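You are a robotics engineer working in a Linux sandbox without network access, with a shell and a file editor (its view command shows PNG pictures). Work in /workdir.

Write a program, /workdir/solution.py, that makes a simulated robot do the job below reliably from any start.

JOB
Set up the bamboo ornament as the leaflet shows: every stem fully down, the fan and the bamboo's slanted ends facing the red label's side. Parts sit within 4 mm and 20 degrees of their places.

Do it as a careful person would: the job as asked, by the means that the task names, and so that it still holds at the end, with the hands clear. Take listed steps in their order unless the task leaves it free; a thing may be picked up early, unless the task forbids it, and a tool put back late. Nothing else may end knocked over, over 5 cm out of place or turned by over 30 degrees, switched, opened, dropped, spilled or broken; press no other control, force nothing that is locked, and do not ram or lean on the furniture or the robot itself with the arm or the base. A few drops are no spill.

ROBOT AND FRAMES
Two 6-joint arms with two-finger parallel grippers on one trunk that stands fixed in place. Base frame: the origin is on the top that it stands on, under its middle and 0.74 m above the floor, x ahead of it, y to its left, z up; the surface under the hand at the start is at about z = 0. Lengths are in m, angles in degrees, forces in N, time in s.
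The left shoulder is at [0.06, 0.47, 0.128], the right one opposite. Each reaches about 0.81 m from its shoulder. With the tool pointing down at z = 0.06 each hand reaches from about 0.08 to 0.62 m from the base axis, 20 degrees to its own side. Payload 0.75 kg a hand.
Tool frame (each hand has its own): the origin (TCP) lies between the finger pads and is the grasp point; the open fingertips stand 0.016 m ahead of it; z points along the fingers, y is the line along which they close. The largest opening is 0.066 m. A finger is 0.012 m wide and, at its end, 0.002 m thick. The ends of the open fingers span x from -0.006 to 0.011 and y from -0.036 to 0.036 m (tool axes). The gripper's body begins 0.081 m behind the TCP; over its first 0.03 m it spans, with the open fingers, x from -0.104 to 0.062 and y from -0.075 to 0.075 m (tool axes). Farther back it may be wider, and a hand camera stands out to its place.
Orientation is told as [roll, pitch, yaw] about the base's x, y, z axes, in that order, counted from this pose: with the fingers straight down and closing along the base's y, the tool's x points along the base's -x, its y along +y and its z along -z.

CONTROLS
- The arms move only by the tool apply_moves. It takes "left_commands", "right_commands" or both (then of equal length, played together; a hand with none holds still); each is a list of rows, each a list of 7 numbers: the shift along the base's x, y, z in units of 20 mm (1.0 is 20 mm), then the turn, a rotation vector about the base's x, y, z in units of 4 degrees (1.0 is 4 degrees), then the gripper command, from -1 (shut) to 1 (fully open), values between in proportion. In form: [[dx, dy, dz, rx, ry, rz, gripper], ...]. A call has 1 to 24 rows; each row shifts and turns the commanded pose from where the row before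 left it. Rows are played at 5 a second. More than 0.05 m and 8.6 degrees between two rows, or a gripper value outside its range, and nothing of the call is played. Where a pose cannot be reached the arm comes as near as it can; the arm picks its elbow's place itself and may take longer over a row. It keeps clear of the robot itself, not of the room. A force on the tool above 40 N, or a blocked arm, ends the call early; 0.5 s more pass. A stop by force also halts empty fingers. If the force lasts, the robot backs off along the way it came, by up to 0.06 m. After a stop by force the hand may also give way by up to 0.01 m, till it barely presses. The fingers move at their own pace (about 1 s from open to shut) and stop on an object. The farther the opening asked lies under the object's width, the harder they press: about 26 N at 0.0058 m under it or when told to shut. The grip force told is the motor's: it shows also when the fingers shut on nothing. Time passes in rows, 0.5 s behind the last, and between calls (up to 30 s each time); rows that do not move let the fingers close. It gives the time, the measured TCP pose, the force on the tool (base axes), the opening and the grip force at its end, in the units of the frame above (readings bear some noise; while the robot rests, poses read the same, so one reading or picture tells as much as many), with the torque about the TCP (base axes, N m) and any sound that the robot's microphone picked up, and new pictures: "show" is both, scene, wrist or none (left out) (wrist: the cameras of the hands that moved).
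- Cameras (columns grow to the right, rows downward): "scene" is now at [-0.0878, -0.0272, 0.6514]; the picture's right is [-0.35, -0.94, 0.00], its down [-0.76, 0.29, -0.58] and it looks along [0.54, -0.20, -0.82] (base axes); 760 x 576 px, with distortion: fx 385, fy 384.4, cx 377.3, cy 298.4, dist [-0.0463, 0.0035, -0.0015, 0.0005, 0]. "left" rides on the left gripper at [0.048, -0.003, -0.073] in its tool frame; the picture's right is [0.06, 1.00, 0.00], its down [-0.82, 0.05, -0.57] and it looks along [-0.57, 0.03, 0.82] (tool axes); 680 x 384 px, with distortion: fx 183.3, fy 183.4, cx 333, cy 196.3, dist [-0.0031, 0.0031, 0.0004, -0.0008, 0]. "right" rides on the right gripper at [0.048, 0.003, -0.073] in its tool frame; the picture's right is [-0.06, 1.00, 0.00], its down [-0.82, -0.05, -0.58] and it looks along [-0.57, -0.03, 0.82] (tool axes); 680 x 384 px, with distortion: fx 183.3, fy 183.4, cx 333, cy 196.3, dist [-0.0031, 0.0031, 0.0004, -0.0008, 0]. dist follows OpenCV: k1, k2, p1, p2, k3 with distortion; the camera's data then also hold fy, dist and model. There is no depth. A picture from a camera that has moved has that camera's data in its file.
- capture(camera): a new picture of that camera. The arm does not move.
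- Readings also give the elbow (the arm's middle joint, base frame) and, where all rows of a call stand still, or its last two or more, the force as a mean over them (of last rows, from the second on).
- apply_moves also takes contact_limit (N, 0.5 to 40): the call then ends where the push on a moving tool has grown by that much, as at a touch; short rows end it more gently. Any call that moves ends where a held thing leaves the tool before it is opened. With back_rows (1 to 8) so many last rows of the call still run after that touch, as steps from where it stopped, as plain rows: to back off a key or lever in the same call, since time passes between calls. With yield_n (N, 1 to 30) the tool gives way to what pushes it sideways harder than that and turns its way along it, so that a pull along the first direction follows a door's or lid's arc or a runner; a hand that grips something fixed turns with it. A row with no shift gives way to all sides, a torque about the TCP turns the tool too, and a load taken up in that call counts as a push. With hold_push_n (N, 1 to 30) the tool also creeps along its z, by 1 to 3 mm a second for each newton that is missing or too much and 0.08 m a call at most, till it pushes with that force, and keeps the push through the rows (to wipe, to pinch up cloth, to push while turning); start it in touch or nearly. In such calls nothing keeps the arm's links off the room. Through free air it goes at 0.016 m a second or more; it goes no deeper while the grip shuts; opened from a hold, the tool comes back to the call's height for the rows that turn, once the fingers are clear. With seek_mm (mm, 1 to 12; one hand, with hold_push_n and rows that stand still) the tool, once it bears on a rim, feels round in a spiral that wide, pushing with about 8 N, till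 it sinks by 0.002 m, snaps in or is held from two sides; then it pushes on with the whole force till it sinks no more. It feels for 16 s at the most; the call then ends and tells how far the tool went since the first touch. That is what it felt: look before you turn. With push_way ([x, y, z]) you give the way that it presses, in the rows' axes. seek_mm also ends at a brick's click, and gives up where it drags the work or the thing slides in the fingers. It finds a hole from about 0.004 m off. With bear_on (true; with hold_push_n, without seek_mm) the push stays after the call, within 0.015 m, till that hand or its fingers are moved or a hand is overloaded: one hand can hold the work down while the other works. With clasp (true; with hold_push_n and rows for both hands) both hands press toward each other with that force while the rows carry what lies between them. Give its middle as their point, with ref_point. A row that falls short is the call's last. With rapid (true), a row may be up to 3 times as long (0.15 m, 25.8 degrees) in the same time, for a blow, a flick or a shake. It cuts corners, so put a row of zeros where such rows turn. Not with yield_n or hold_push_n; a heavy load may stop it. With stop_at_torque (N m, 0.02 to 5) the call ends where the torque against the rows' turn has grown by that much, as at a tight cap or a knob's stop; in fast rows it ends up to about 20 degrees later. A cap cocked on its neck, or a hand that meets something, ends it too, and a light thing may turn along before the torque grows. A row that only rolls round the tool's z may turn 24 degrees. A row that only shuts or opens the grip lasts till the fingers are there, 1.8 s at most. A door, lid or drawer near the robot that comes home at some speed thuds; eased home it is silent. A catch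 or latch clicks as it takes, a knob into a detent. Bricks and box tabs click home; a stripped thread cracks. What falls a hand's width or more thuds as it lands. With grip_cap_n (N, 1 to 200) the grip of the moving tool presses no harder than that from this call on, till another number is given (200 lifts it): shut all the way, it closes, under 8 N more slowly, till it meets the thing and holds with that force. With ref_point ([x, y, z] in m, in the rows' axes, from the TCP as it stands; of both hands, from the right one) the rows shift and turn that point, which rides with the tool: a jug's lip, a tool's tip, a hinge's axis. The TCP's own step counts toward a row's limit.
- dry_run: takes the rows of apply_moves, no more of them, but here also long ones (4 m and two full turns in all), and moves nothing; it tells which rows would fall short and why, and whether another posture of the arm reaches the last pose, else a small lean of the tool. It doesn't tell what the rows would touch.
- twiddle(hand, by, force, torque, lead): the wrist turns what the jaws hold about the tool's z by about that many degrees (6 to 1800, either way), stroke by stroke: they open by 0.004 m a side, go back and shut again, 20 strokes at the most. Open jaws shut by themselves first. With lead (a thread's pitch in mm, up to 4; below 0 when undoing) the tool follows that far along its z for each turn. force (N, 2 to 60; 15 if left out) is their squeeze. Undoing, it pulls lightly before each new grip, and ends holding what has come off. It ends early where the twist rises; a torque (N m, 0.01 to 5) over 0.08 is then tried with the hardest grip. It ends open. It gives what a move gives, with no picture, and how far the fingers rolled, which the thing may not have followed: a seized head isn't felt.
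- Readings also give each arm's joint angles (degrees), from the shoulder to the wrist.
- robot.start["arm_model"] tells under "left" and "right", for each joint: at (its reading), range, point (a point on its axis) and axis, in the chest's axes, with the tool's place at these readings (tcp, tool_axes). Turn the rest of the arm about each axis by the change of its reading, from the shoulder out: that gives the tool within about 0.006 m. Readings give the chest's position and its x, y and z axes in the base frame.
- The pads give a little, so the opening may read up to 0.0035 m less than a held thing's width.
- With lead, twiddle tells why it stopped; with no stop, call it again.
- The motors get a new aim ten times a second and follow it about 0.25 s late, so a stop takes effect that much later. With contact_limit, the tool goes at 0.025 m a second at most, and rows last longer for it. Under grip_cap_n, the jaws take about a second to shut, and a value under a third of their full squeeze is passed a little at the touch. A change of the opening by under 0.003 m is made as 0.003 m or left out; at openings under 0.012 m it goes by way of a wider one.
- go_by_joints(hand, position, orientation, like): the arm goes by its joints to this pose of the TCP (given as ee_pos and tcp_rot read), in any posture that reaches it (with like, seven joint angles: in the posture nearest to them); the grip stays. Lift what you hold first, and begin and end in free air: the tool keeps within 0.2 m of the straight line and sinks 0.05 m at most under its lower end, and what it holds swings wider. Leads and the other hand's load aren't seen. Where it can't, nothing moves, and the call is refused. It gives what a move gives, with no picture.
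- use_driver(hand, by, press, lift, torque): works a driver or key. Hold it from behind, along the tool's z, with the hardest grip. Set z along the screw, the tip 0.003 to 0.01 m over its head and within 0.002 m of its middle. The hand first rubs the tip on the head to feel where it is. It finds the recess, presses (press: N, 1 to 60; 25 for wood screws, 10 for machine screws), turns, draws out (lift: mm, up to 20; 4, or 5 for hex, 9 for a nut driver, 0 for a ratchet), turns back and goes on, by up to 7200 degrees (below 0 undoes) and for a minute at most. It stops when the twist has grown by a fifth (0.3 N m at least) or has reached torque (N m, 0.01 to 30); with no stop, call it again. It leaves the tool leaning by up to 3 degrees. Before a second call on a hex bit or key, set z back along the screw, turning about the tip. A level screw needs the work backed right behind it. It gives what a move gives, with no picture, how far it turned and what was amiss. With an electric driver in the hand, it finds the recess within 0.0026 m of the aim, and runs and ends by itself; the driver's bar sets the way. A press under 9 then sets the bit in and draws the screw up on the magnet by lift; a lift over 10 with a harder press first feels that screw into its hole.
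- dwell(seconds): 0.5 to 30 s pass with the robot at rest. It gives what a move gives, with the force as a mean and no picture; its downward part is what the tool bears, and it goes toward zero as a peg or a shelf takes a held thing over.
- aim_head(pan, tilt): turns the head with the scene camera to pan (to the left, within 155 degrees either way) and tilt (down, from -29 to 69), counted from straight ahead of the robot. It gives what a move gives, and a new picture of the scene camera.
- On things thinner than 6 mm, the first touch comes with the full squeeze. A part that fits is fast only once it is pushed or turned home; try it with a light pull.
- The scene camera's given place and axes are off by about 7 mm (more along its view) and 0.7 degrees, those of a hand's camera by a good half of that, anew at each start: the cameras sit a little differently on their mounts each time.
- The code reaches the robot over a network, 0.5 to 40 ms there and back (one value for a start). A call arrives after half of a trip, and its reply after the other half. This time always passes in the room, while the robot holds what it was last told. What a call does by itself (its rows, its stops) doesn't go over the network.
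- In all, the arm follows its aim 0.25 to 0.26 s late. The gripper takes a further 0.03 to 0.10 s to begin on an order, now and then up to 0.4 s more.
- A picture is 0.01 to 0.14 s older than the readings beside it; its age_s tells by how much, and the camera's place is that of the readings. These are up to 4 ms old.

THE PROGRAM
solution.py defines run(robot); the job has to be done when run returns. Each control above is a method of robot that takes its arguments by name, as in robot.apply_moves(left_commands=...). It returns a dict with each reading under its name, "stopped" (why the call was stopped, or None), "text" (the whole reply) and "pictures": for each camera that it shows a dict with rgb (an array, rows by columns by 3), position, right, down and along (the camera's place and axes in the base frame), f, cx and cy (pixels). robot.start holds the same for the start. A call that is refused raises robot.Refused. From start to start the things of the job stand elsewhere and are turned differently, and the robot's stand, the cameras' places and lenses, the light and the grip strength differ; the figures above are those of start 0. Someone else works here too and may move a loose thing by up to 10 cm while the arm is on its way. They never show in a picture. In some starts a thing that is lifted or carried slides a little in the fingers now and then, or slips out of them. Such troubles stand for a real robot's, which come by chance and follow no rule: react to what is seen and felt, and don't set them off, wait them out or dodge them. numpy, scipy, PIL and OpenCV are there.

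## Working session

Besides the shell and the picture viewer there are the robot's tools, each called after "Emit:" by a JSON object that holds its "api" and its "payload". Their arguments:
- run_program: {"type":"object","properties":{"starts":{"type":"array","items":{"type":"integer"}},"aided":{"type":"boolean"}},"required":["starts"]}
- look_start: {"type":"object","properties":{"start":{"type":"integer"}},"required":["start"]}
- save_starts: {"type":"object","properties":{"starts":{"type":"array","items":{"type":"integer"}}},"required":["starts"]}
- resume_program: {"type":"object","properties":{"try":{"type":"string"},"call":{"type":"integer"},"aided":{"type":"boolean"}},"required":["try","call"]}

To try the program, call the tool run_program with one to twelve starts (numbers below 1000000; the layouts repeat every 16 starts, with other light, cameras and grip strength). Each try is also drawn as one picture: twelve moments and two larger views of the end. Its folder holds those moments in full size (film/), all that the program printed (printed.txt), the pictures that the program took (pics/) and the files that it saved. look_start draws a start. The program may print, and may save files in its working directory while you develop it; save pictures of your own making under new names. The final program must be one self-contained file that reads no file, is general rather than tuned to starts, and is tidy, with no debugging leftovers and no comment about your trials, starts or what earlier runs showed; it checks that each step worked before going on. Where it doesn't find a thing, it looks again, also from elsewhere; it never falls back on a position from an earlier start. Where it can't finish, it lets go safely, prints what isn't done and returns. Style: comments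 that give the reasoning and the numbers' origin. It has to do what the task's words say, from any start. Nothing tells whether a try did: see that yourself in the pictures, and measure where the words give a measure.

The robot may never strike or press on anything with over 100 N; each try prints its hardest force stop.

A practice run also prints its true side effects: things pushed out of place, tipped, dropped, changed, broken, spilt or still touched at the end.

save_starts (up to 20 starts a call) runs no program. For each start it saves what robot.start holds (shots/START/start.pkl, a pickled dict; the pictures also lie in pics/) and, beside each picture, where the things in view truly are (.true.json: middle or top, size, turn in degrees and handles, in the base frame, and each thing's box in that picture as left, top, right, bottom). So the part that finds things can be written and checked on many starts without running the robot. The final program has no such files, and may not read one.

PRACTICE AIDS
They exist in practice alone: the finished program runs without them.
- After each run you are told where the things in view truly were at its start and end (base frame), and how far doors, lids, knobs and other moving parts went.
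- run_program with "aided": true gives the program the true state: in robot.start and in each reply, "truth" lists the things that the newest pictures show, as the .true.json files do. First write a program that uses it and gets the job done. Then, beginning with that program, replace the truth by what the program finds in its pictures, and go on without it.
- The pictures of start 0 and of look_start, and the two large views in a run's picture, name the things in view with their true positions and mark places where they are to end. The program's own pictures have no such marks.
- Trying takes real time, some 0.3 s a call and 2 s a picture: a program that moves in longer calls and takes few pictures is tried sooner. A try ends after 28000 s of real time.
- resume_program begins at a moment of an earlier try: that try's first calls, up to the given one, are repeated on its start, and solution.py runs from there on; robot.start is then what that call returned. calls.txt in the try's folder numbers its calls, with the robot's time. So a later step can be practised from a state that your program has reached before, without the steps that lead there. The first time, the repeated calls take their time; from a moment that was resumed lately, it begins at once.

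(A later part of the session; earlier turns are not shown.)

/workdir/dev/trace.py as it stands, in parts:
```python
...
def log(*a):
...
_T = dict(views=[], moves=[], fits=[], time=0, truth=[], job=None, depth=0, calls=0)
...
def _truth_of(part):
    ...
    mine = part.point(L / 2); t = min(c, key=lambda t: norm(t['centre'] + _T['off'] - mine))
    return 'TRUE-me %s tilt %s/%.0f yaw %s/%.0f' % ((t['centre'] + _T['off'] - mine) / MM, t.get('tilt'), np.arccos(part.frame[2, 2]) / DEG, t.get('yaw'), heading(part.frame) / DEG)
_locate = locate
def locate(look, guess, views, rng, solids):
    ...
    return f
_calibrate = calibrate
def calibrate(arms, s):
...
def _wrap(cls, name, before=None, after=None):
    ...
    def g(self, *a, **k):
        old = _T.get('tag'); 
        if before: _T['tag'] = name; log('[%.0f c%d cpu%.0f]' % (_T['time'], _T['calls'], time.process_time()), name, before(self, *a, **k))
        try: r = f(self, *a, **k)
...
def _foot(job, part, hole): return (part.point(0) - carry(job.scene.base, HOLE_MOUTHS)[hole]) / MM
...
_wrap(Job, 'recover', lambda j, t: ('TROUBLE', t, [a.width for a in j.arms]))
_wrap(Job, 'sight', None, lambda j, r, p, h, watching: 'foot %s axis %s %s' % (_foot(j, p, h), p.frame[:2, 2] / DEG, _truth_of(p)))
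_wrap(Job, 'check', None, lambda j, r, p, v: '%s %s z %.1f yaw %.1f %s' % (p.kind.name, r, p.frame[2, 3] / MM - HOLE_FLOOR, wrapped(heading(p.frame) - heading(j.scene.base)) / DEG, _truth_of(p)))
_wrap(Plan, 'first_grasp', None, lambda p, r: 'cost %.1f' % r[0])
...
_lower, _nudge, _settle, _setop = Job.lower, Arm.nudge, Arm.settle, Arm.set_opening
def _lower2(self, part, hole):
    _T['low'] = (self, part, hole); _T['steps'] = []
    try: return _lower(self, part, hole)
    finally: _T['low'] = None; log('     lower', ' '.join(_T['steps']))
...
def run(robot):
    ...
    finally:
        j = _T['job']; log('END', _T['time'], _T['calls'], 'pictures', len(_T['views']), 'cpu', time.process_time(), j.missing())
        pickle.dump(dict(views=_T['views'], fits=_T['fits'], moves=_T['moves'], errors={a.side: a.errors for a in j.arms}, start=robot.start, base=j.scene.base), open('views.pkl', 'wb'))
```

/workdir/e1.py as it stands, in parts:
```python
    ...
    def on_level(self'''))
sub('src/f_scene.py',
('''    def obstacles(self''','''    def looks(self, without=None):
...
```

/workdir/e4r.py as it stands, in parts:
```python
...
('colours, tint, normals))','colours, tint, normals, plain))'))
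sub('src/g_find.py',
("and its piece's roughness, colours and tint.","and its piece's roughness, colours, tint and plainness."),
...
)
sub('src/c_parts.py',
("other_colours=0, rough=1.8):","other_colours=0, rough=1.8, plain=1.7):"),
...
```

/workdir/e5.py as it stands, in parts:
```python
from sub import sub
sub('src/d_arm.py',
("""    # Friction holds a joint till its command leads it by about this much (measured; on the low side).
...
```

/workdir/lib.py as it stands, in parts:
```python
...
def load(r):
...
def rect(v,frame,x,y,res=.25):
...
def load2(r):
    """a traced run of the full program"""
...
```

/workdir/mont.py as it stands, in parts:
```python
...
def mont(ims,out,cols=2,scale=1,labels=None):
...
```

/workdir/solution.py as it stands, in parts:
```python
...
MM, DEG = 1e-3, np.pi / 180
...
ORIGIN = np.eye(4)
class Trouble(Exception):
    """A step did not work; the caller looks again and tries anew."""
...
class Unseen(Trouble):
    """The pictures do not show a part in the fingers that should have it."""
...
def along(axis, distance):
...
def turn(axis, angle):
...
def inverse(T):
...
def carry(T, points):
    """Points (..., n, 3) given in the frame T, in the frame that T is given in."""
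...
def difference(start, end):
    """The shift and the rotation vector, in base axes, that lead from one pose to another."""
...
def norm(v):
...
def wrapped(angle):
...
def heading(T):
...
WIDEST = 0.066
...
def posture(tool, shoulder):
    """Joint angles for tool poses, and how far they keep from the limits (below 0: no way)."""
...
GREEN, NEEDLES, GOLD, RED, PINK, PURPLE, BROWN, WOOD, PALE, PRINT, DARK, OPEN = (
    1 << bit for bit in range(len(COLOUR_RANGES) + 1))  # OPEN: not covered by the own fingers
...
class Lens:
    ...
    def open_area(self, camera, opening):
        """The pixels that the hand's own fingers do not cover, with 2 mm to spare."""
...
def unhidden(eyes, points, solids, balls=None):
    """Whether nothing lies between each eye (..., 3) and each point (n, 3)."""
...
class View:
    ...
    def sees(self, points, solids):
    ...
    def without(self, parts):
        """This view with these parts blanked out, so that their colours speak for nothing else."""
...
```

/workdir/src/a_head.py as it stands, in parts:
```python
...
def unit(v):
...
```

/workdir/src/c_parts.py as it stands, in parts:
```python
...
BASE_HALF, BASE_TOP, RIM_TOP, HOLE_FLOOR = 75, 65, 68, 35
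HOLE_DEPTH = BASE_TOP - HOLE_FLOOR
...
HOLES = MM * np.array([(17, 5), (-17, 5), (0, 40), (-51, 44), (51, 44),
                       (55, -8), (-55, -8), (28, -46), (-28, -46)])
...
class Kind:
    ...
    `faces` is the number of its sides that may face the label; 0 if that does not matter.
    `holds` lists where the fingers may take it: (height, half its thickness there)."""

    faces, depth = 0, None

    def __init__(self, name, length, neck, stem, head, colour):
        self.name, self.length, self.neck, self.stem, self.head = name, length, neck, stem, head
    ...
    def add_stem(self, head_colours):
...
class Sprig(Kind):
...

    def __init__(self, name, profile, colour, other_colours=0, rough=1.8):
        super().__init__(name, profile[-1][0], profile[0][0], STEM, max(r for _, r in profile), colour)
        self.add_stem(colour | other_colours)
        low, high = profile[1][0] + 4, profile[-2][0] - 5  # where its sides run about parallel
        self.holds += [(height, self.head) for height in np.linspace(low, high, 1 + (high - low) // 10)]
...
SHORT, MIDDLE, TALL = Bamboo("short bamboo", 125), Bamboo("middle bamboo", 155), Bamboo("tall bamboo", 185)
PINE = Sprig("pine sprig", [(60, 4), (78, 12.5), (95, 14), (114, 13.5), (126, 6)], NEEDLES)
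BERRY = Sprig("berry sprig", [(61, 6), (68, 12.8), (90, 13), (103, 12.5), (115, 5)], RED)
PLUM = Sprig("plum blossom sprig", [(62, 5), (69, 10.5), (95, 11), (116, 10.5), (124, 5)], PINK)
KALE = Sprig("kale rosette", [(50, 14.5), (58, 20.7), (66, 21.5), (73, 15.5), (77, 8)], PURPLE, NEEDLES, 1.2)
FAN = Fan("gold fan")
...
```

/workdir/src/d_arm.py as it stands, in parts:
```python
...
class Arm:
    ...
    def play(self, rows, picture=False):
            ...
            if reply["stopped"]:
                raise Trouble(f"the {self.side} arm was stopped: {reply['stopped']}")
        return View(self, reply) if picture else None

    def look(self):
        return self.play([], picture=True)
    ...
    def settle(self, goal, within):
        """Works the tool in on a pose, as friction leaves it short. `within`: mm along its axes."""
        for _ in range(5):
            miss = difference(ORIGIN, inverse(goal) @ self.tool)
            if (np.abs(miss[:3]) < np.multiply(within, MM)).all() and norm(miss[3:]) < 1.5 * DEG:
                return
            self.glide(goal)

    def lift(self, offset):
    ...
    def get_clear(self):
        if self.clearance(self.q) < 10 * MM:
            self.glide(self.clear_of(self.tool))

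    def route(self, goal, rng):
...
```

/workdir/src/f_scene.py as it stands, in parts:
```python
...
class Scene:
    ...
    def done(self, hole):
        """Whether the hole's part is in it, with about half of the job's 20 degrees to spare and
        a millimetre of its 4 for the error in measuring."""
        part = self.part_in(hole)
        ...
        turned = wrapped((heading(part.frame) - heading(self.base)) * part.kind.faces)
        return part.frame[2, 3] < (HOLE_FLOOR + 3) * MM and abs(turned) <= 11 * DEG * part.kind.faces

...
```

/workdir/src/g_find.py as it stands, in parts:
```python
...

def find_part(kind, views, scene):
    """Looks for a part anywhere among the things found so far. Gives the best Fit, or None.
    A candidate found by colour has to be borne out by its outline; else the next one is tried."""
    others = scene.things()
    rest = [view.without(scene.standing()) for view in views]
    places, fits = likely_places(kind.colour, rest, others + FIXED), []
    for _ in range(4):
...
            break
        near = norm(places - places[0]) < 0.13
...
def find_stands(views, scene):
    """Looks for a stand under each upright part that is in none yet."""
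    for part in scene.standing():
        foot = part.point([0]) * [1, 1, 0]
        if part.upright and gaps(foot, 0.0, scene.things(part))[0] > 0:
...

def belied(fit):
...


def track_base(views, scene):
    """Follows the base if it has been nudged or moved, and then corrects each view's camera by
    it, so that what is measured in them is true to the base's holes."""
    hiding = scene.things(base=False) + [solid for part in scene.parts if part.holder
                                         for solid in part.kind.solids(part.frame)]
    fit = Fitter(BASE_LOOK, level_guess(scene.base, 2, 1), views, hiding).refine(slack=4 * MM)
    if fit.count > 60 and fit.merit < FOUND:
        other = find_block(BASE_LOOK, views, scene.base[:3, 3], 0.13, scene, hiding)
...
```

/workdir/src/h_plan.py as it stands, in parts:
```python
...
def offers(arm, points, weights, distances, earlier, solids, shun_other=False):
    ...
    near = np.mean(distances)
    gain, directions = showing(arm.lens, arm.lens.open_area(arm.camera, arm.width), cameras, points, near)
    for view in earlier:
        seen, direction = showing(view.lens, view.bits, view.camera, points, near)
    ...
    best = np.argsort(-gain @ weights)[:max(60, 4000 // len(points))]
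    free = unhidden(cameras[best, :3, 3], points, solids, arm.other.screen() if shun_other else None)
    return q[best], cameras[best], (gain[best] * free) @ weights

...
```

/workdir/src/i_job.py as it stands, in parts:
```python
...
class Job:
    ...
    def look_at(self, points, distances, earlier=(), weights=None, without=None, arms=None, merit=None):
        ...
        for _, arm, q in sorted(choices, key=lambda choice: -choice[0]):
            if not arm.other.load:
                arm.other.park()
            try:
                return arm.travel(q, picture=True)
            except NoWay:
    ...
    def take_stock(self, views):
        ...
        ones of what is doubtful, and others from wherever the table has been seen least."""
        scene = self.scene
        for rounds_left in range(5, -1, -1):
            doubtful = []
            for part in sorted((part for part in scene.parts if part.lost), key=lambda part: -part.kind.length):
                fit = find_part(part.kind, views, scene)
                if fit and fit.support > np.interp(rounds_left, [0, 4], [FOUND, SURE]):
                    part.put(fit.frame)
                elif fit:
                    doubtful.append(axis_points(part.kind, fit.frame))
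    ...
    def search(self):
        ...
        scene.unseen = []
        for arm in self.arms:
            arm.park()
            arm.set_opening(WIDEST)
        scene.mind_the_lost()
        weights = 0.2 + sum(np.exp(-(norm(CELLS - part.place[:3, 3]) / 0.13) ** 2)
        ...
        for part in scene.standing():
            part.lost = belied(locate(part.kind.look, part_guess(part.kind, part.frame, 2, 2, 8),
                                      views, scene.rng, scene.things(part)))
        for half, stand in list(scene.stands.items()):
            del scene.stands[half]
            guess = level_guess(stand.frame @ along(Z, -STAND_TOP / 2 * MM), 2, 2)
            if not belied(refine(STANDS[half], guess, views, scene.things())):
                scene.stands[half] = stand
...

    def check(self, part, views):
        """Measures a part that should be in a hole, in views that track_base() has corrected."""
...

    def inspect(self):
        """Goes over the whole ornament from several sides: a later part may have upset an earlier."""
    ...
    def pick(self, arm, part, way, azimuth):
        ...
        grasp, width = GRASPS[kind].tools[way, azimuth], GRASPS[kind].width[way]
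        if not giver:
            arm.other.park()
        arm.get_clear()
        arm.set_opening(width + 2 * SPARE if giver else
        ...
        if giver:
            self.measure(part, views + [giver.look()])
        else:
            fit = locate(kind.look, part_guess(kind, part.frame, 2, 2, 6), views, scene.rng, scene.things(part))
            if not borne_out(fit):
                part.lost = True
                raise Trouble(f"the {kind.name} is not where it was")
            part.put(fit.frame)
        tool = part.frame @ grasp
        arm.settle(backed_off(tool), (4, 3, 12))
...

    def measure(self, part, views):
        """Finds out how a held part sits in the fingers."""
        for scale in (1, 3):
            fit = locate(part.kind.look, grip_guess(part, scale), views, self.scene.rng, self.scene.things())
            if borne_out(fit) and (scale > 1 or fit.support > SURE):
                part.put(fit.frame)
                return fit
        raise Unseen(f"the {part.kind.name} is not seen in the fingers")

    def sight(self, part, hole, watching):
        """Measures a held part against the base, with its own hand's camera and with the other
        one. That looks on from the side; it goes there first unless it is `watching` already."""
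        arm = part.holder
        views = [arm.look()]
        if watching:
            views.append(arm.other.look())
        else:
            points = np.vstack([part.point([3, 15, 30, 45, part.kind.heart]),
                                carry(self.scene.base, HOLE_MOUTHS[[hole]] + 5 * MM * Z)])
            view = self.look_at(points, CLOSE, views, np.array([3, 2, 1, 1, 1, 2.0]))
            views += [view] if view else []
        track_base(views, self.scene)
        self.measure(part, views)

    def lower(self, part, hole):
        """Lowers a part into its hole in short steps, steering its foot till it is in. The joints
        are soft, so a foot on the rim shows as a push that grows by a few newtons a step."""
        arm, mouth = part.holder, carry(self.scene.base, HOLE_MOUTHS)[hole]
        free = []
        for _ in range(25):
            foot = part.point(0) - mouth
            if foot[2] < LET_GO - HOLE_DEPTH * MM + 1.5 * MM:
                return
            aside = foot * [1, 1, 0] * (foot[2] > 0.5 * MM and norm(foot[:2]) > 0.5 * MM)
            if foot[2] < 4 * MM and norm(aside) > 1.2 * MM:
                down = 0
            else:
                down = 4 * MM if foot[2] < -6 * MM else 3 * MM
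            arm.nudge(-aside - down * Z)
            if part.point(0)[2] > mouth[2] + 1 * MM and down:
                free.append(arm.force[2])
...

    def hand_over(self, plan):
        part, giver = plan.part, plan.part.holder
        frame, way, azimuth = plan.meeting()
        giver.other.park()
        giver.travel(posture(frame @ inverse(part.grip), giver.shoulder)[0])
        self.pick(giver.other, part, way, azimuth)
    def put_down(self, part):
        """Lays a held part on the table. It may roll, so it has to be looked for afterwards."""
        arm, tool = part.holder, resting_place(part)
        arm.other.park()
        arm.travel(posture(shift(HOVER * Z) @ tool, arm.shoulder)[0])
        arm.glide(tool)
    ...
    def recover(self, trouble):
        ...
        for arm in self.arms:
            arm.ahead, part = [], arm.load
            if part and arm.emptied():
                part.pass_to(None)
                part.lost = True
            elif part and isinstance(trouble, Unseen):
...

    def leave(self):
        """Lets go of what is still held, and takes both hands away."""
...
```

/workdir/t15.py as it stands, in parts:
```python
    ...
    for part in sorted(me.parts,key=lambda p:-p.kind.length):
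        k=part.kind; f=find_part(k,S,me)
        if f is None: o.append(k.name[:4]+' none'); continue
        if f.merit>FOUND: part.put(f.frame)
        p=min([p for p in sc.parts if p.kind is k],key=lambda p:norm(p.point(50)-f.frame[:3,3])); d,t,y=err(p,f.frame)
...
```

```bash
cd /workdir && cat > e6.py <<'EOF'
from sub import sub
sub('src/d_arm.py',
('''                raise Trouble(f"the {self.side} arm was stopped: {reply['stopped']}")
''','''                raise Trouble(f"the {self.side} arm was stopped: {reply['stopped']}")
            if self.load and self.emptied():
                raise Trouble(f"the {self.load.kind.name} has slipped out of the fingers")
'''),
('''        for _ in range(5):
            miss = difference(ORIGIN, inverse(goal) @ self.tool)
            if (np.abs(miss[:3]) < np.multiply(within, MM)).all() and norm(miss[3:]) < 1.5 * DEG:
                return
            self.glide(goal)
''','''        before = np.inf
        for _ in range(5):
            miss = difference(ORIGIN, inverse(goal) @ self.tool)
            if (np.abs(miss[:3]) < np.multiply(within, MM)).all() and norm(miss[3:]) < 1.5 * DEG:
                return
            if norm(miss[:3]) > max(0.8 * before, 8 * MM):
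                raise Trouble(f"something holds the {self.side} hand up")
            before = norm(miss[:3])
            self.glide(goal)
'''),
('''        if self.clearance(self.q) < 10 * MM:
            self.glide(self.clear_of(self.tool))
''','''        for enough in (10 * MM, 4 * MM, 0):
            if self.clearance(self.q) < enough:
                self.glide(self.clear_of(self.tool))
'''))
sub('src/c_parts.py',
('''    `holds` lists where the fingers may take it: (height, half its thickness there)."""

    faces, depth = 0, None
''','''    `holds` lists where the fingers may take it: (height, half its thickness there).
    `plain` is the usual merit of its outline's fit where it stands or lies free."""

    faces, depth, plain = 0, None, 0.75
'''),
("def __init__(self, name, profile, colour, other_colours=0, rough=1.8):","def __init__(self, name, profile, colour, plain, other_colours=0, rough=1.8):"),
("        self.add_stem(colour | other_colours)\n","        self.plain = plain\n        self.add_stem(colour | other_colours)\n"),
("(126, 6)], NEEDLES)","(126, 6)], NEEDLES, 1.05)"),
("(115, 5)], RED)","(115, 5)], RED, 1.15)"),
("(124, 5)], PINK)","(124, 5)], PINK, 0.82)"),
("PURPLE, NEEDLES, 1.2)","PURPLE, 1.2, NEEDLES, 1.2)"))
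sub('src/f_scene.py',
('''"""Whether the hole's part is in it, with about half of the job's 20 degrees to spare and
        a millimetre of its 4 for the error in measuring."""''','''"""Whether the hole's part is in it, within the job's 4 mm and 20 degrees less a reserve
        for the error in measuring."""'''),
("(HOLE_FLOOR + 3) * MM and abs(turned) <= 11 * DEG","(HOLE_FLOOR + 3.5) * MM and abs(turned) <= 14 * DEG"))
sub('src/h_plan.py',
("""    gain, directions = showing(arm.lens, arm.lens.open_area(arm.camera, arm.width), cameras, points, near)
""","""    # The arm comes to rest a degree or two off, so the points must be well inside the picture.
    area = cv2.erode(arm.lens.open_area(arm.camera, arm.width), np.ones((21, 21), np.uint8))
    gain, directions = showing(arm.lens, area, cameras, points, near)
"""),
("""    free = unhidden(cameras[best, :3, 3], points, solids, arm.other.screen() if shun_other else None)
""","""    screen = arm.other.screen(arm.other.ahead[:1]) if shun_other else None
    free = unhidden(cameras[best, :3, 3], points, solids, screen)
"""))
sub('src/g_find.py',
('''def find_part(kind, views, scene):
    """Looks for a part anywhere among the things found so far. Gives the best Fit, or None.
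    A candidate found by colour has to be borne out by its outline; else the next one is tried."""
    others = scene.things()
    rest = [view.without(scene.standing()) for view in views]
    places, fits = likely_places(kind.colour, rest, others + FIXED), []
    for _ in range(4):
        if not len(places) or any(fit.merit > SURE for fit in fits):
''','''def find_part(part, views, scene):
    """Looks for a part where it last was, then anywhere among the things found so far. A candidate
    found by colour has to be borne out by its outline. Gives the best Fit, or None."""
    kind, others = part.kind, scene.things()
    fits = [] if part.place is None else [fit_standing(kind, part.place, views, scene, others)]
    rest = [view.without(scene.standing()) for view in views]
    places = likely_places(kind.colour, rest, others + FIXED)
    for _ in range(4):
        if not len(places) or any(fit.merit > 0.8 * kind.plain and fit.count > 40 for fit in fits):
'''),
('''def belied(fit):
    return fit.merit < 0.42 and fit.count > 50
''','''def belied(fit):
    return fit.merit < 0.42 and fit.count > 50


def absent(part, fit, views, scene):
    """Whether both a fit near its place and the colours there speak against a part."""
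    look, solids = part.kind.look, scene.things(part)
    shown = [view.sees(carry(part.frame, look.points), solids) for view in views]
    return fit.merit < FOUND and fit.count > 40 and agreement(look, part.frame[None], views, shown)[0] < 0.1
'''),
("    if fit.count > 60 and fit.merit < FOUND:","    if fit.count > 60 and fit.merit < 0.75:  # the base's outline is plainer than any part's"),
)
sub('src/i_job.py',
("""            if not arm.other.load:
                arm.other.park()
            try:
                return""","""            try:
                if not arm.other.load:
                    arm.make_room()
                return"""),
("""        scene = self.scene
        for rounds_left in range(5, -1, -1):
            doubtful = []
            for part in sorted((part for part in scene.parts if part.lost), key=lambda part: -part.kind.length):
                fit = find_part(part.kind, views, scene)
                if fit and fit.support > np.interp(rounds_left, [0, 4], [FOUND, SURE]):
""","""        scene = self.scene
        wanted = sorted((part for part in scene.parts if part.lost), key=lambda part: -part.kind.length)
        for rounds_left in range(5, -1, -1):
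            doubtful = []
            for part in (part for part in wanted if part.lost):
                fit = find_part(part, views, scene)
                if fit and fit.merit > part.kind.plain * np.interp(rounds_left, [0, 4], [0.62, 0.8]):
"""),
("""        for part in scene.standing():
            fit = fit_standing(""","""        for part in (part for part in wanted if not part.lost):
            fit = fit_standing("""),
("""        for arm in self.arms:
            arm.park()
            arm.set_opening(WIDEST)
""","""        self.withdraw()
        for arm in self.arms:
            arm.set_opening(WIDEST)
"""),
("""            part.lost = belied(locate(part.kind.look, part_guess(part.kind, part.frame, 2, 2, 8),
                                      views, scene.rng, scene.things(part)))
""","""            part.lost = absent(part, self.fit(part, part_guess(part.kind, part.frame, 2, 2, 8), views), views, scene)
"""),
("if not belied(refine(STANDS[half], guess, views, scene.things())):","if not belied(Fitter(STANDS[half], guess, views, scene.things()).locate(scene.rng)):"),
)
s=open('src/i_job.py').read()
a=s.index('    def check(self, part, views):'); b=s.index('    def inspect(self):')
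s=s[:a]+'''    def fit(self, part, guess, views, by_colour=False):
        scene = self.scene
        return Fitter(part.kind.look, guess, views, scene.things(part), scene.looks(part)).locate(scene.rng, by_colour)

    def verify(self, parts, views):
        """Measures parts in their holes. More views are taken of one that seems to be amiss."""
        scene = self.scene
        track_base(views, scene)
        for part in parts:
            hole, points = scene.hole_of(part), axis_points(part.kind, part.frame)
            guess = Guess(part.frame, part.frame, (0.7, 0.7, 4), (2, 2, 12 if part.kind.faces else 0))
            for more in (True, True, False):
                nearest = best_views(views, points, 4)
                fit = self.fit(part, guess, nearest)
                if borne_out(fit):
                    part.put(fit.frame)
                if not more or borne_out(fit) and scene.done(hole):
                    break
                view = self.look_at(points, CLOSE, views, without=part)
                if view:
                    views.append(view)
                    track_base([view], scene)
            part.lost = absent(part, fit, nearest, scene)

'''+s[b:]
a=s.index('    def measure(self, part, views):'); b=s.index('    def hand_over(self, plan):')
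s=s[:a]+'''    def measure(self, part, views):
        """Finds out how a held part sits in the fingers; tells whether the views show that."""
        fit = self.fit(part, grip_guess(part, 1), views)
        if fit.merit < SURE:
            fit = max(fit, self.fit(part, grip_guess(part, 3), views, by_colour=True), key=lambda fit: fit.merit)
        if borne_out(fit):
            part.put(fit.frame)
        return borne_out(fit)

    def sight(self, part, hole, watching):
        """Measures a held part against the base, with its own hand's camera and with the other
        one. That looks on from the side; it goes there first unless it is `watching` already."""
        scene, arm, base = self.scene, part.holder, self.scene.base
        # It should see the foot now, the stem and the head on their way in, and some of the base.
        points = np.vstack([part.point([3]), carry(scene.seat(hole), np.outer(
            HOLE_DEPTH + np.r_[4, 13, 26, 42, 12 + part.kind.heart], Z * MM)),
            carry(base, HOLE_MOUTHS + 4 * MM * Z)])
        weights = np.r_[1, 3, 3, 1.5, 1, 1.5, [0.25] * len(HOLES)]
        views = [arm.look(), arm.other.look()] if watching else [arm.look()]
        for stays in (watching, False, False):
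            view = None if stays else self.look_at(points, CLOSE, views, weights)
            views += [view] if view else []
            track_base(views, scene)
            if np.abs(carry(scene.base, HOLE_MOUTHS) - carry(base, HOLE_MOUTHS)).max() > 10 * MM:
                raise Trouble("the base has been moved")
            if self.measure(part, views):
                return
        raise Unseen(f"the {part.kind.name} is not seen in the fingers")

    def lower(self, part, hole, aside):
        """Lowers a part into its hole in short steps, steering its foot to a point `aside` from
        the middle. The joints give about a millimetre for a newton, so a foot that lands on the
        rim shows as steps that fall short."""
        arm, mouth = part.holder, carry(self.scene.base, HOLE_MOUTHS)[hole]
        aim, inside, waits, owed = mouth + aside, False, 0, 0
        for _ in range(18):
            foot = part.point(0)
            height = foot[2] - mouth[2]
            if height < LET_GO - (HOLE_DEPTH - 2) * MM:
                return
            if height < -3 * MM and not inside:
                aim, inside = foot, True  # the hole has shown where it truly is
            miss = (aim - foot) * [1, 1, 0]
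            if norm(miss) < (0.8 if inside else 0.5) * MM or -3 * MM < height < 1 * MM:
                miss[:] = 0  # on the rim, a sideways move would drag the base along
            down = 3.5 * MM if -5 * MM < height < 9 * MM else 5.5 * MM
            if 0 < height < 5 * MM and norm(miss) > 1.1 * MM and waits < 3:
                down, waits = 0, waits + 1
            arm.nudge(miss - down * Z)
            short = down - (foot[2] - part.point(0)[2])
            owed = owed + short if short > 0.4 * down else 0
            if owed > 6 * MM:
                arm.nudge(0.6 * owed * Z)
                return

    def insert(self, part, hole, turned):
        scene, arm = self.scene, part.holder

        def tool_at(height):
            return scene.seat(hole) @ turn(Z, turned) @ along(Z, height) @ inverse(part.grip)

        # It arrives well clear of its neighbours, as it is not yet known just how it is held.
        arm.make_room()
        arm.other.set_opening(WIDEST)
        arm.travel(posture(arm.clear_of(tool_at(HOVER), 10 * MM), arm.shoulder)[0])
        arm.ahead = [tool_at(HOVER), tool_at(LET_GO), backed_off(tool_at(LET_GO))]
        self.sight(part, hole, watching=False)
        arm.settle(tool_at(HOVER + 10 * MM), (3, 3, 3))
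        arm.glide(tool_at(HOVER))
        self.sight(part, hole, watching=True)
        # A hole takes a foot that is up to 1.8 mm off. If it does not, other views are tried, and
        # then points all round.
        for peck in range(7):
            self.lower(part, hole, turn(Z, peck * 90 * DEG)[:3, 0] * (1.8 * MM if peck > 2 else 0))
            self.sight(part, hole, watching=peck != 1)
            height = part.point(0)[2] - HOLE_FLOOR * MM
            if height < (HOLE_DEPTH - 9) * MM:
                break
            arm.lift((HOVER - height) * Z)
            arm.settle(tool_at(HOVER), (3, 3, 4))
        else:
            raise Trouble(f"the {part.kind.name} did not go into its hole")
        view = self.let_go(arm, best_opening(arm, arm.tool, arm.width + 2 * MM, scene.obstacles()), picture=True)
        arm.ahead = []
        part.put(scene.seat(hole) @ turn(Z, heading(part.frame) - heading(scene.base)))
        self.verify([part], [view, arm.other.look()])

'''+s[b:]
open('src/i_job.py','w').write(s)
sub('src/i_job.py',
("""        if not giver:
            arm.other.park()
""","""        if not giver:
            arm.make_room()
"""),
("""            self.measure(part, views + [giver.look()])
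        else:
            fit = locate(kind.look, part_guess(kind, part.frame, 2, 2, 6), views, scene.rng, scene.things(part))
            if not borne_out(fit):
                part.lost = True
                raise Trouble(f"the {kind.name} is not where it was")
            part.put(fit.frame)
""","""            if not self.measure(part, views + [giver.look()]):
                raise Trouble(f"the {kind.name} is not seen between the hands")
        else:
            fit = self.fit(part, part_guess(kind, part.frame, 2, 2, 6), views)
            if borne_out(fit):
                part.put(fit.frame)
            elif absent(part, fit, views, scene):
                part.lost = True
                raise Trouble(f"the {kind.name} is not where it was")
"""),
("        giver.other.park()\n","        giver.make_room()\n"),
("""        arm, tool = part.holder, resting_place(part)
        arm.other.park()
""","""        arm, tool = part.holder, resting_place(part)
        arm.make_room()
"""),
("""            arm.ahead, part = [], arm.load
""","""            arm.ahead, part = [], arm.load
            if part:
                arm.call("dwell", seconds=1)  # emptied fingers take that long to shut
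"""),
("""    def leave(self):""","""    def withdraw(self):
        for arm in self.arms:
            arm.make_room()

    def leave(self):"""),
("""        for arm in self.arms:
            arm.park()
""","""        self.withdraw()
"""),
)
s=open('dev/trace.py').read()
a=s.index('_locate = locate'); b=s.index('_calibrate = calibrate')
s=s[:a]+'''_locate = Fitter.locate
def _locate2(self, rng, by_colour=False):
    f = _locate(self, rng, by_colour); guess, views = self.guess, self.views
    name = next((k.name for k in ORDER if k.look is self.look), 'block')
    _T['fits'].append(dict(name=name, views=[getattr(v, 'n', -1) for v in views], cams=[v.camera for v in views], guess=guess.frame, pivot=guess.pivot, spread=guess.spread, frame=f.frame, support=f.merit, tag=_T.get('tag')))
    if _T.get('tag') not in ('take_stock', 'survey'):
        extra = ''
        if _T.get('part') is not None and _T['part'].kind.look is self.look:
            p = _T['part']; q = Part(p.kind, f.frame); extra = _truth_of(q)
            if not p.holder: extra += ' col %.2f' % agreement(self.look, f.frame[None], views, [v.sees(carry(f.frame, self.look.points), self.solids) for v in views])[0]
        log('      fit#%d' % (len(_T['fits']) - 1), name[:5], [getattr(v, 'n', -1) for v in views], '%.2f/%d' % (f.merit, f.count), f.steps * guess.spread / ([MM] * 3 + [DEG] * 3), extra)
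    return f
Fitter.locate = _locate2
_jfit = Job.fit
def _jfit2(self, part, *a, **k):
    _T['part'] = part
    try: return _jfit(self, part, *a, **k)
    finally: _T['part'] = None
Job.fit = _jfit2
_find_part = find_part
def find_part(part, views, scene):
    f = _find_part(part, views, scene)
    log('    find', part.kind.name, len(views), f and '%.2f/%d' % (f.merit, f.count), f and f.frame[:3, 3] / MM, f and f.frame[:3, 2])
    return f
'''+s[b:]
open('dev/trace.py','w').write(s)
sub('dev/trace.py',
("log('[%.0f c%d cpu%.0f]' % (_T['time'], _T['calls'], time.process_time())","log('[%.0f c%d cpu%.0f r%d]' % (_T['time'], _T['calls'], time.process_time(), time.time() % 100000)"),
("""'foot %s axis %s %s' % (_foot(j, p, h), p.frame[:2, 2] / DEG, _truth_of(p)))""","""'foot %s axis %s' % (_foot(j, p, h), p.frame[:2, 2] / DEG))"""),
("""_wrap(Job, 'check', None, lambda j, r, p, v: '%s %s z %.1f yaw %.1f %s' % (p.kind.name, r, p.frame[2, 3] / MM - HOLE_FLOOR, wrapped(heading(p.frame) - heading(j.scene.base)) / DEG, _truth_of(p)))""",
 """_wrap(Job, 'verify', None, lambda j, r, ps, v: '; '.join('%s %s z %.1f yaw %.0f' % (p.kind.name[:5], 'LOST' if p.lost else '', p.frame[2, 3] / MM - HOLE_FLOOR, wrapped(heading(p.frame) - heading(j.scene.base)) / DEG) for p in ps))"""),
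("def _lower2(self, part, hole):","def _lower2(self, part, hole, aside):"),
("return _lower(self, part, hole)","return _lower(self, part, hole, aside)"),
("'cpu', time.process_time(),","'cpu', time.process_time(), 'r', time.time() % 100000,"),
("'TRUE-me %s tilt","'TRUE %s tilt"),
)
sub('t15.py',("f=find_part(k,S,me)","f=find_part(part,S,me)"),("f.merit>FOUND","f.merit>.8*k.plain"))
EOF
python e6.py && ./build.sh dev/trace.py && python -c "import solution" && grep -n "support\|[^.]locate(\|[^.]refine(\|self.check" src/*.py; cat > undefined.py <<'EOF'
import ast,builtins,sys,symtable
src=open('solution.py').read(); top=symtable.symtable(src,'s','exec')
g={s.get_name() for s in top.get_symbols() if s.is_assigned() or s.is_imported() or s.is_namespace()}|set(dir(builtins))
used=set()
def walk(t):
    for s in t.get_symbols():
        if s.is_referenced() and (s.is_global() or t is top):
            used.add(s.get_name())
            if s.get_name() not in g: print('undefined',s.get_name(),t.get_name())
        if t is not top and t.get_type()=='function' and s.is_local() and not s.is_referenced() and not s.is_parameter() and s.get_name()!='_' and not any(s.get_name() in c.get_frees() for c in t.get_children() if c.get_type()=='function'): print('unused local',s.get_name(),t.get_name())
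    for c in t.get_children(): walk(c)
walk(top); print('unused',g-set(dir(builtins))-used)
tree=ast.parse(src); attrs={n.attr for n in ast.walk(tree) if isinstance(n,ast.Attribute) and isinstance(n.ctx,ast.Load)}
print('unused methods',[f.name for c in ast.walk(tree) if isinstance(c,ast.ClassDef) for f in c.body if isinstance(f,ast.FunctionDef) and f.name not in attrs])
EOF
python undefined.py
```

```text
src/g_find.py:111:    support = (right - 0.6 * wrong) / (right + wrong + 0.6) * (hits > 1)
src/g_find.py:112:    best = np.argsort(-support)[:8000]
src/g_find.py:113:    points = SPACE[best[support[best] > 0.1]]
src/g_find.py:293:    def refine(self, steps=np.zeros(6), slack=1.2 * MM):
src/g_find.py:318:    def locate(self, rng, by_colour=False):
unused local ticks travel
unused local solids absent
unused local costs __init__
unused local limit survey
unused {'Grasps', 'stand_look', 'os'}
unused methods []
```

Emit:
{"api": "run_program", "payload": {"starts": [15,7,6,1], "aided": true}}

```text
start 15: the program ran to its end; ended at 637 s after 306 calls; force stops 0; side effects: none; picture: runs/013_start15/film.png
truly, at the start (base frame, m): ornament base middle [0.302, -0.169, 0.034], turned -88.0 degrees; short bamboo middle [0.187, 0.038, 0.069], turned -142.0 degrees; middle bamboo middle [0.185, -0.017, 0.084], turned -22.0 degrees; tall bamboo middle [0.189, 0.093, 0.099], turned -57.0 degrees; pine sprig middle [0.171, -0.158, 0.015], turned -7.0 degrees; pine sprig middle [0.156, -0.335, 0.015], turned -162.0 degrees; plum blossom sprig middle [0.266, -0.433, 0.069], turned -87.0 degrees; berry sprig middle [0.263, -0.361, 0.065], turned -87.0 degrees; purple kale rosette middle [0.086, -0.142, 0.038], turned 156.0 degrees; gold fan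 middle [0.111, 0.001, 0.051], turned -52.0 degrees; blue plug middle [0.328, 0.392, 0.007], turned -90.0 degrees; wiring chart middle [0.601, 0.54, 0.163], turned -90.0 degrees; yellow plug middle [0.33, 0.336, 0.007], turned -90.0 degrees; yellow plug middle [0.33, 0.216, 0.007], turned -90.0 degrees; yellow lead middle [0.219, 0.276, 0.003]; sprig stand middle [0.302, -0.395, 0.014], turned -87.0 degrees
truly, at the end (base frame, m): ornament base middle [0.302, -0.169, 0.034], turned -88.0 degrees; short bamboo middle [0.307, -0.186, 0.098], turned -82.0 degrees; middle bamboo middle [0.305, -0.151, 0.113], turned -94.0 degrees; tall bamboo middle [0.341, -0.167, 0.128], turned -83.0 degrees; pine sprig middle [0.347, -0.217, 0.099], turned -155.0 degrees; pine sprig middle [0.344, -0.116, 0.099], turned 60.0 degrees; plum blossom sprig middle [0.291, -0.115, 0.098], turned -41.0 degrees; berry sprig middle [0.296, -0.225, 0.094], turned 33.0 degrees; purple kale rosette middle [0.254, -0.142, 0.073], turned -42.0 degrees; gold fan middle [0.257, -0.199, 0.08], turned 93.0 degrees; sprig stand middle [0.301, -0.396, 0.014], turned -87.0 degrees; blue plug middle [0.328, 0.392, 0.007], turned -90.0 degrees; yellow plug middle [0.33, 0.336, 0.007], turned -90.0 degrees; yellow lead middle [0.219, 0.276, 0.003]; wiring chart middle [0.601, 0.54, 0.163], turned -90.0 degrees; yellow plug middle [0.33, 0.216, 0.007], turned -90.0 degrees
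The ornament is set up.

start 7: the program ran to its end; ended at 650 s after 340 calls; force stops 0; side effects: none; picture: runs/013_start7/film.png
truly, at the start (base frame, m): ornament base middle [0.268, -0.173, 0.034], turned 96.0 degrees; short bamboo middle [0.256, 0.052, 0.069], turned -116.0 degrees; middle bamboo middle [0.278, 0.001, 0.084], turned 4.0 degrees; tall bamboo middle [0.233, 0.102, 0.099], turned -31.0 degrees; pine sprig middle [0.396, -0.264, 0.015], turned 78.0 degrees; pine sprig middle [0.106, -0.243, 0.015], turned -133.0 degrees; plum blossom sprig middle [0.292, -0.386, 0.069], turned -90.0 degrees; berry sprig middle [0.292, -0.314, 0.065], turned -90.0 degrees; purple kale rosette middle [0.169, 0.113, 0.03], turned 88.0 degrees; gold fan middle [0.203, -0.015, 0.051], turned -26.0 degrees; blue plug middle [0.378, 0.392, 0.007], turned -90.0 degrees; yellow plug middle [0.38, 0.336, 0.007], turned -90.0 degrees; wiring chart middle [0.651, 0.54, 0.163], turned -90.0 degrees; yellow lead middle [0.27, 0.276, 0.003]; yellow plug middle [0.38, 0.216, 0.007], turned -90.0 degrees; sprig stand middle [0.33, -0.35, 0.014], turned -90.0 degrees
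truly, at the end (base frame, m): ornament base middle [0.268, -0.173, 0.034], turned 96.0 degrees; short bamboo middle [0.261, -0.156, 0.098], turned 104.0 degrees; middle bamboo middle [0.265, -0.19, 0.113], turned 97.0 degrees; tall bamboo middle [0.228, -0.177, 0.128], turned 94.0 degrees; pine sprig middle [0.219, -0.127, 0.099], turned 41.0 degrees; pine sprig middle [0.23, -0.228, 0.099], turned 157.0 degrees; plum blossom sprig middle [0.282, -0.227, 0.098], turned 128.0 degrees; berry sprig middle [0.27, -0.118, 0.094], turned -169.0 degrees; purple kale rosette middle [0.316, -0.196, 0.073], turned -41.0 degrees; gold fan middle [0.311, -0.14, 0.08], turned 95.0 degrees; sprig stand middle [0.329, -0.351, 0.014], turned -90.0 degrees; blue plug middle [0.378, 0.392, 0.007], turned -90.0 degrees; yellow plug middle [0.38, 0.336, 0.007], turned -90.0 degrees; yellow lead middle [0.27, 0.276, 0.003]; yellow plug middle [0.38, 0.216, 0.007], turned -90.0 degrees
The ornament is set up.

start 6: the program ran to its end; ended at 785 s after 375 calls; force stops 0; side effects: none; picture: runs/013_start6/film.png
truly, at the start (base frame, m): ornament base middle [0.349, -0.185, 0.034], turned 88.0 degrees; short bamboo middle [0.354, 0.07, 0.069], turned -134.0 degrees; middle bamboo middle [0.36, 0.015, 0.084], turned -14.0 degrees; tall bamboo middle [0.349, 0.124, 0.099], turned -49.0 degrees; pine sprig middle [0.254, -0.073, 0.015], turned 89.0 degrees; pine sprig middle [0.369, -0.472, 0.015], turned 31.0 degrees; plum blossom sprig middle [0.28, -0.384, 0.069], turned -90.0 degrees; berry sprig middle [0.281, -0.312, 0.065], turned -90.0 degrees; purple kale rosette middle [0.549, 0.103, 0.038], turned 5.0 degrees; gold fan middle [0.284, 0.023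, 0.051], turned -44.0 degrees; bamboo stand middle [0.32, 0.066, 0.014], turned -84.0 degrees; yellow plug middle [0.38, 0.216, 0.007], turned -90.0 degrees; sprig stand middle [0.318, -0.348, 0.014], turned -90.0 degrees; yellow lead middle [0.27, 0.276, 0.003]; ornament leaflet middle [0.601, -0.191, 0.133], turned -90.0 degrees; yellow plug middle [0.38, 0.336, 0.007], turned -90.0 degrees
truly, at the end (base frame, m): ornament base middle [0.349, -0.185, 0.034], turned 88.0 degrees; short bamboo middle [0.345, -0.168, 0.098], turned 89.0 degrees; middle bamboo middle [0.344, -0.202, 0.113], turned 88.0 degrees; tall bamboo middle [0.309, -0.184, 0.128], turned 93.0 degrees; pine sprig middle [0.307, -0.132, 0.099], turned 70.0 degrees; pine sprig middle [0.303, -0.235, 0.099], turned 165.0 degrees; plum blossom sprig middle [0.355, -0.24, 0.098], turned 116.0 degrees; berry sprig middle [0.36, -0.131, 0.094], turned -10.0 degrees; purple kale rosette middle [0.394, -0.215, 0.073], turned -66.0 degrees; gold fan middle [0.397, -0.16, 0.08], turned -91.0 degrees; sprig stand middle [0.317, -0.349, 0.014], turned -90.0 degrees; blue plug middle [0.378, 0.392, 0.007], turned -90.0 degrees; yellow plug middle [0.38, 0.336, 0.007], turned -90.0 degrees; yellow lead middle [0.27, 0.276, 0.003]; yellow plug middle [0.38, 0.216, 0.007], turned -90.0 degrees
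The ornament is set up.

start 1: the program ran to its end; ended at 873 s after 387 calls; force stops 0; side effects: none; picture: runs/013_start1/film.png
truly, at the start (base frame, m): ornament base middle [0.341, -0.166, 0.034], turned 179.0 degrees; short bamboo middle [0.383, 0.04, 0.069], turned -143.0 degrees; middle bamboo middle [0.38, -0.015, 0.084], turned -23.0 degrees; tall bamboo middle [0.387, 0.095, 0.099], turned -58.0 degrees; pine sprig middle [0.393, -0.301, 0.015], turned 32.0 degrees; pine sprig middle [0.161, -0.298, 0.015], turned -106.0 degrees; plum blossom sprig middle [0.26, -0.476, 0.077], turned -120.0 degrees; berry sprig middle [0.261, -0.398, 0.065], turned -120.0 degrees; purple kale rosette middle [0.201, -0.208, 0.038], turned -61.0 degrees; gold fan middle [0.306, 0.004, 0.051], turned -53.0 degrees; sprig stand middle [0.293, -0.434, 0.014], turned -97.0 degrees; blue plug middle [0.378, 0.342, 0.007], turned -90.0 degrees; wiring chart middle [0.651, 0.49, 0.163], turned -90.0 degrees; yellow plug middle [0.38, 0.286, 0.007], turned -90.0 degrees; yellow lead middle [0.27, 0.226, 0.003]; ornament leaflet middle [0.566, -0.211, 0.133], turned -93.0 degrees
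truly, at the end (base frame, m): ornament base middle [0.334, -0.155, 0.034], turned 176.0 degrees; short bamboo middle [0.318, -0.159, 0.098], turned -180.0 degrees; middle bamboo middle [0.351, -0.161, 0.113], turned -178.0 degrees; tall bamboo middle [0.331, -0.195, 0.128], turned 174.0 degrees; pine sprig middle [0.28, -0.195, 0.099], turned 109.0 degrees; pine sprig middle [0.382, -0.202, 0.099], turned -128.0 degrees; plum blossom sprig middle [0.39, -0.151, 0.098], turned -170.0 degrees; berry sprig middle [0.28, -0.143, 0.094], turned -69.0 degrees; purple kale rosette middle [0.365, -0.111, 0.073], turned -78.0 degrees; gold fan middle [0.309, -0.107, 0.08], turned -3.0 degrees; sprig stand middle [0.294, -0.434, 0.014], turned -97.0 degrees; blue plug middle [0.378, 0.342, 0.007], turned -90.0 degrees; yellow plug middle [0.38, 0.286, 0.007], turned -90.0 degrees; yellow lead middle [0.27, 0.226, 0.003]; wiring chart middle [0.651, 0.49, 0.163], turned -90.0 degrees
Trying again: no free way for the right arm
Trying again: no free way for the right arm
Trying again: no free way for the right arm
Trying again: no free way for the right arm
Trying again: no free way for the right arm
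Trying again: the base has been moved
The ornament is set up.
```

```bash
cd /workdir && cat > t47.py <<'EOF'
from lib import *
ims=[];lab=[]
for r in ('013_start15','013_start7','013_start6','013_start1'):
    D,sc,arms,V=load2(r); C=[]
    for n,d in enumerate(D['views']):
        F,lost,holder=d['state']['parts'][7]
        t=[t for t in d['truth'] or [] if t['name']=='gold fan']
        if F is None or not t: continue
        if abs(wrapped(heading(F)-t[0]['yaw']*DEG))>np.pi/2: F=F@turn(Z,np.pi)
        v=V[n]; c=carry(F,np.array([[0,0,.072]])); e=carry(inverse(F),v.eye[None])[0]-[0,0,.072]
        if v.covers(c)[0]: C.append((abs(unit(e)[1])/norm(e),e[1]<0,n,F))
    for front in (True,False):
        for _,_,n,F in sorted([c for c in C if c[1]==front],key=lambda c:-c[0])[:3]:
            G=F@turn(Z,0 if front else np.pi)@turn(X,np.pi/2)
            ims.append(rect(V[n],G,(-36,36),(25,97),.25)); lab.append('%s %s %d'%(r[-2:],'front' if front else 'back',n))
mont(ims,'v/a.png',6,1,lab)
EOF
python t47.py
```

```text
(no output)
```

View /workdir/v/a.png

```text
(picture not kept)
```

```bash
cd /workdir; for s in 15 7 6 1; do head -1 runs/013_start$s/log.txt; tail -1 runs/013_start$s/log.txt; done
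```

```text
[0 c0 cpu3 r70528] survey 
END 636.8 306 pictures 103 cpu 81.189350717 r 71590.455108881 []
[0 c0 cpu3 r70527] survey 
END 650.3 340 pictures 107 cpu 76.473183562 r 71602.41986322403 []
[0 c0 cpu2 r70523] survey 
END 785.0 375 pictures 129 cpu 102.24753219 r 71790.06210589409 []
[0 c0 cpu3 r70526] survey 
END 872.8 387 pictures 130 cpu 147.430779159 r 71987.42237854004 []
```

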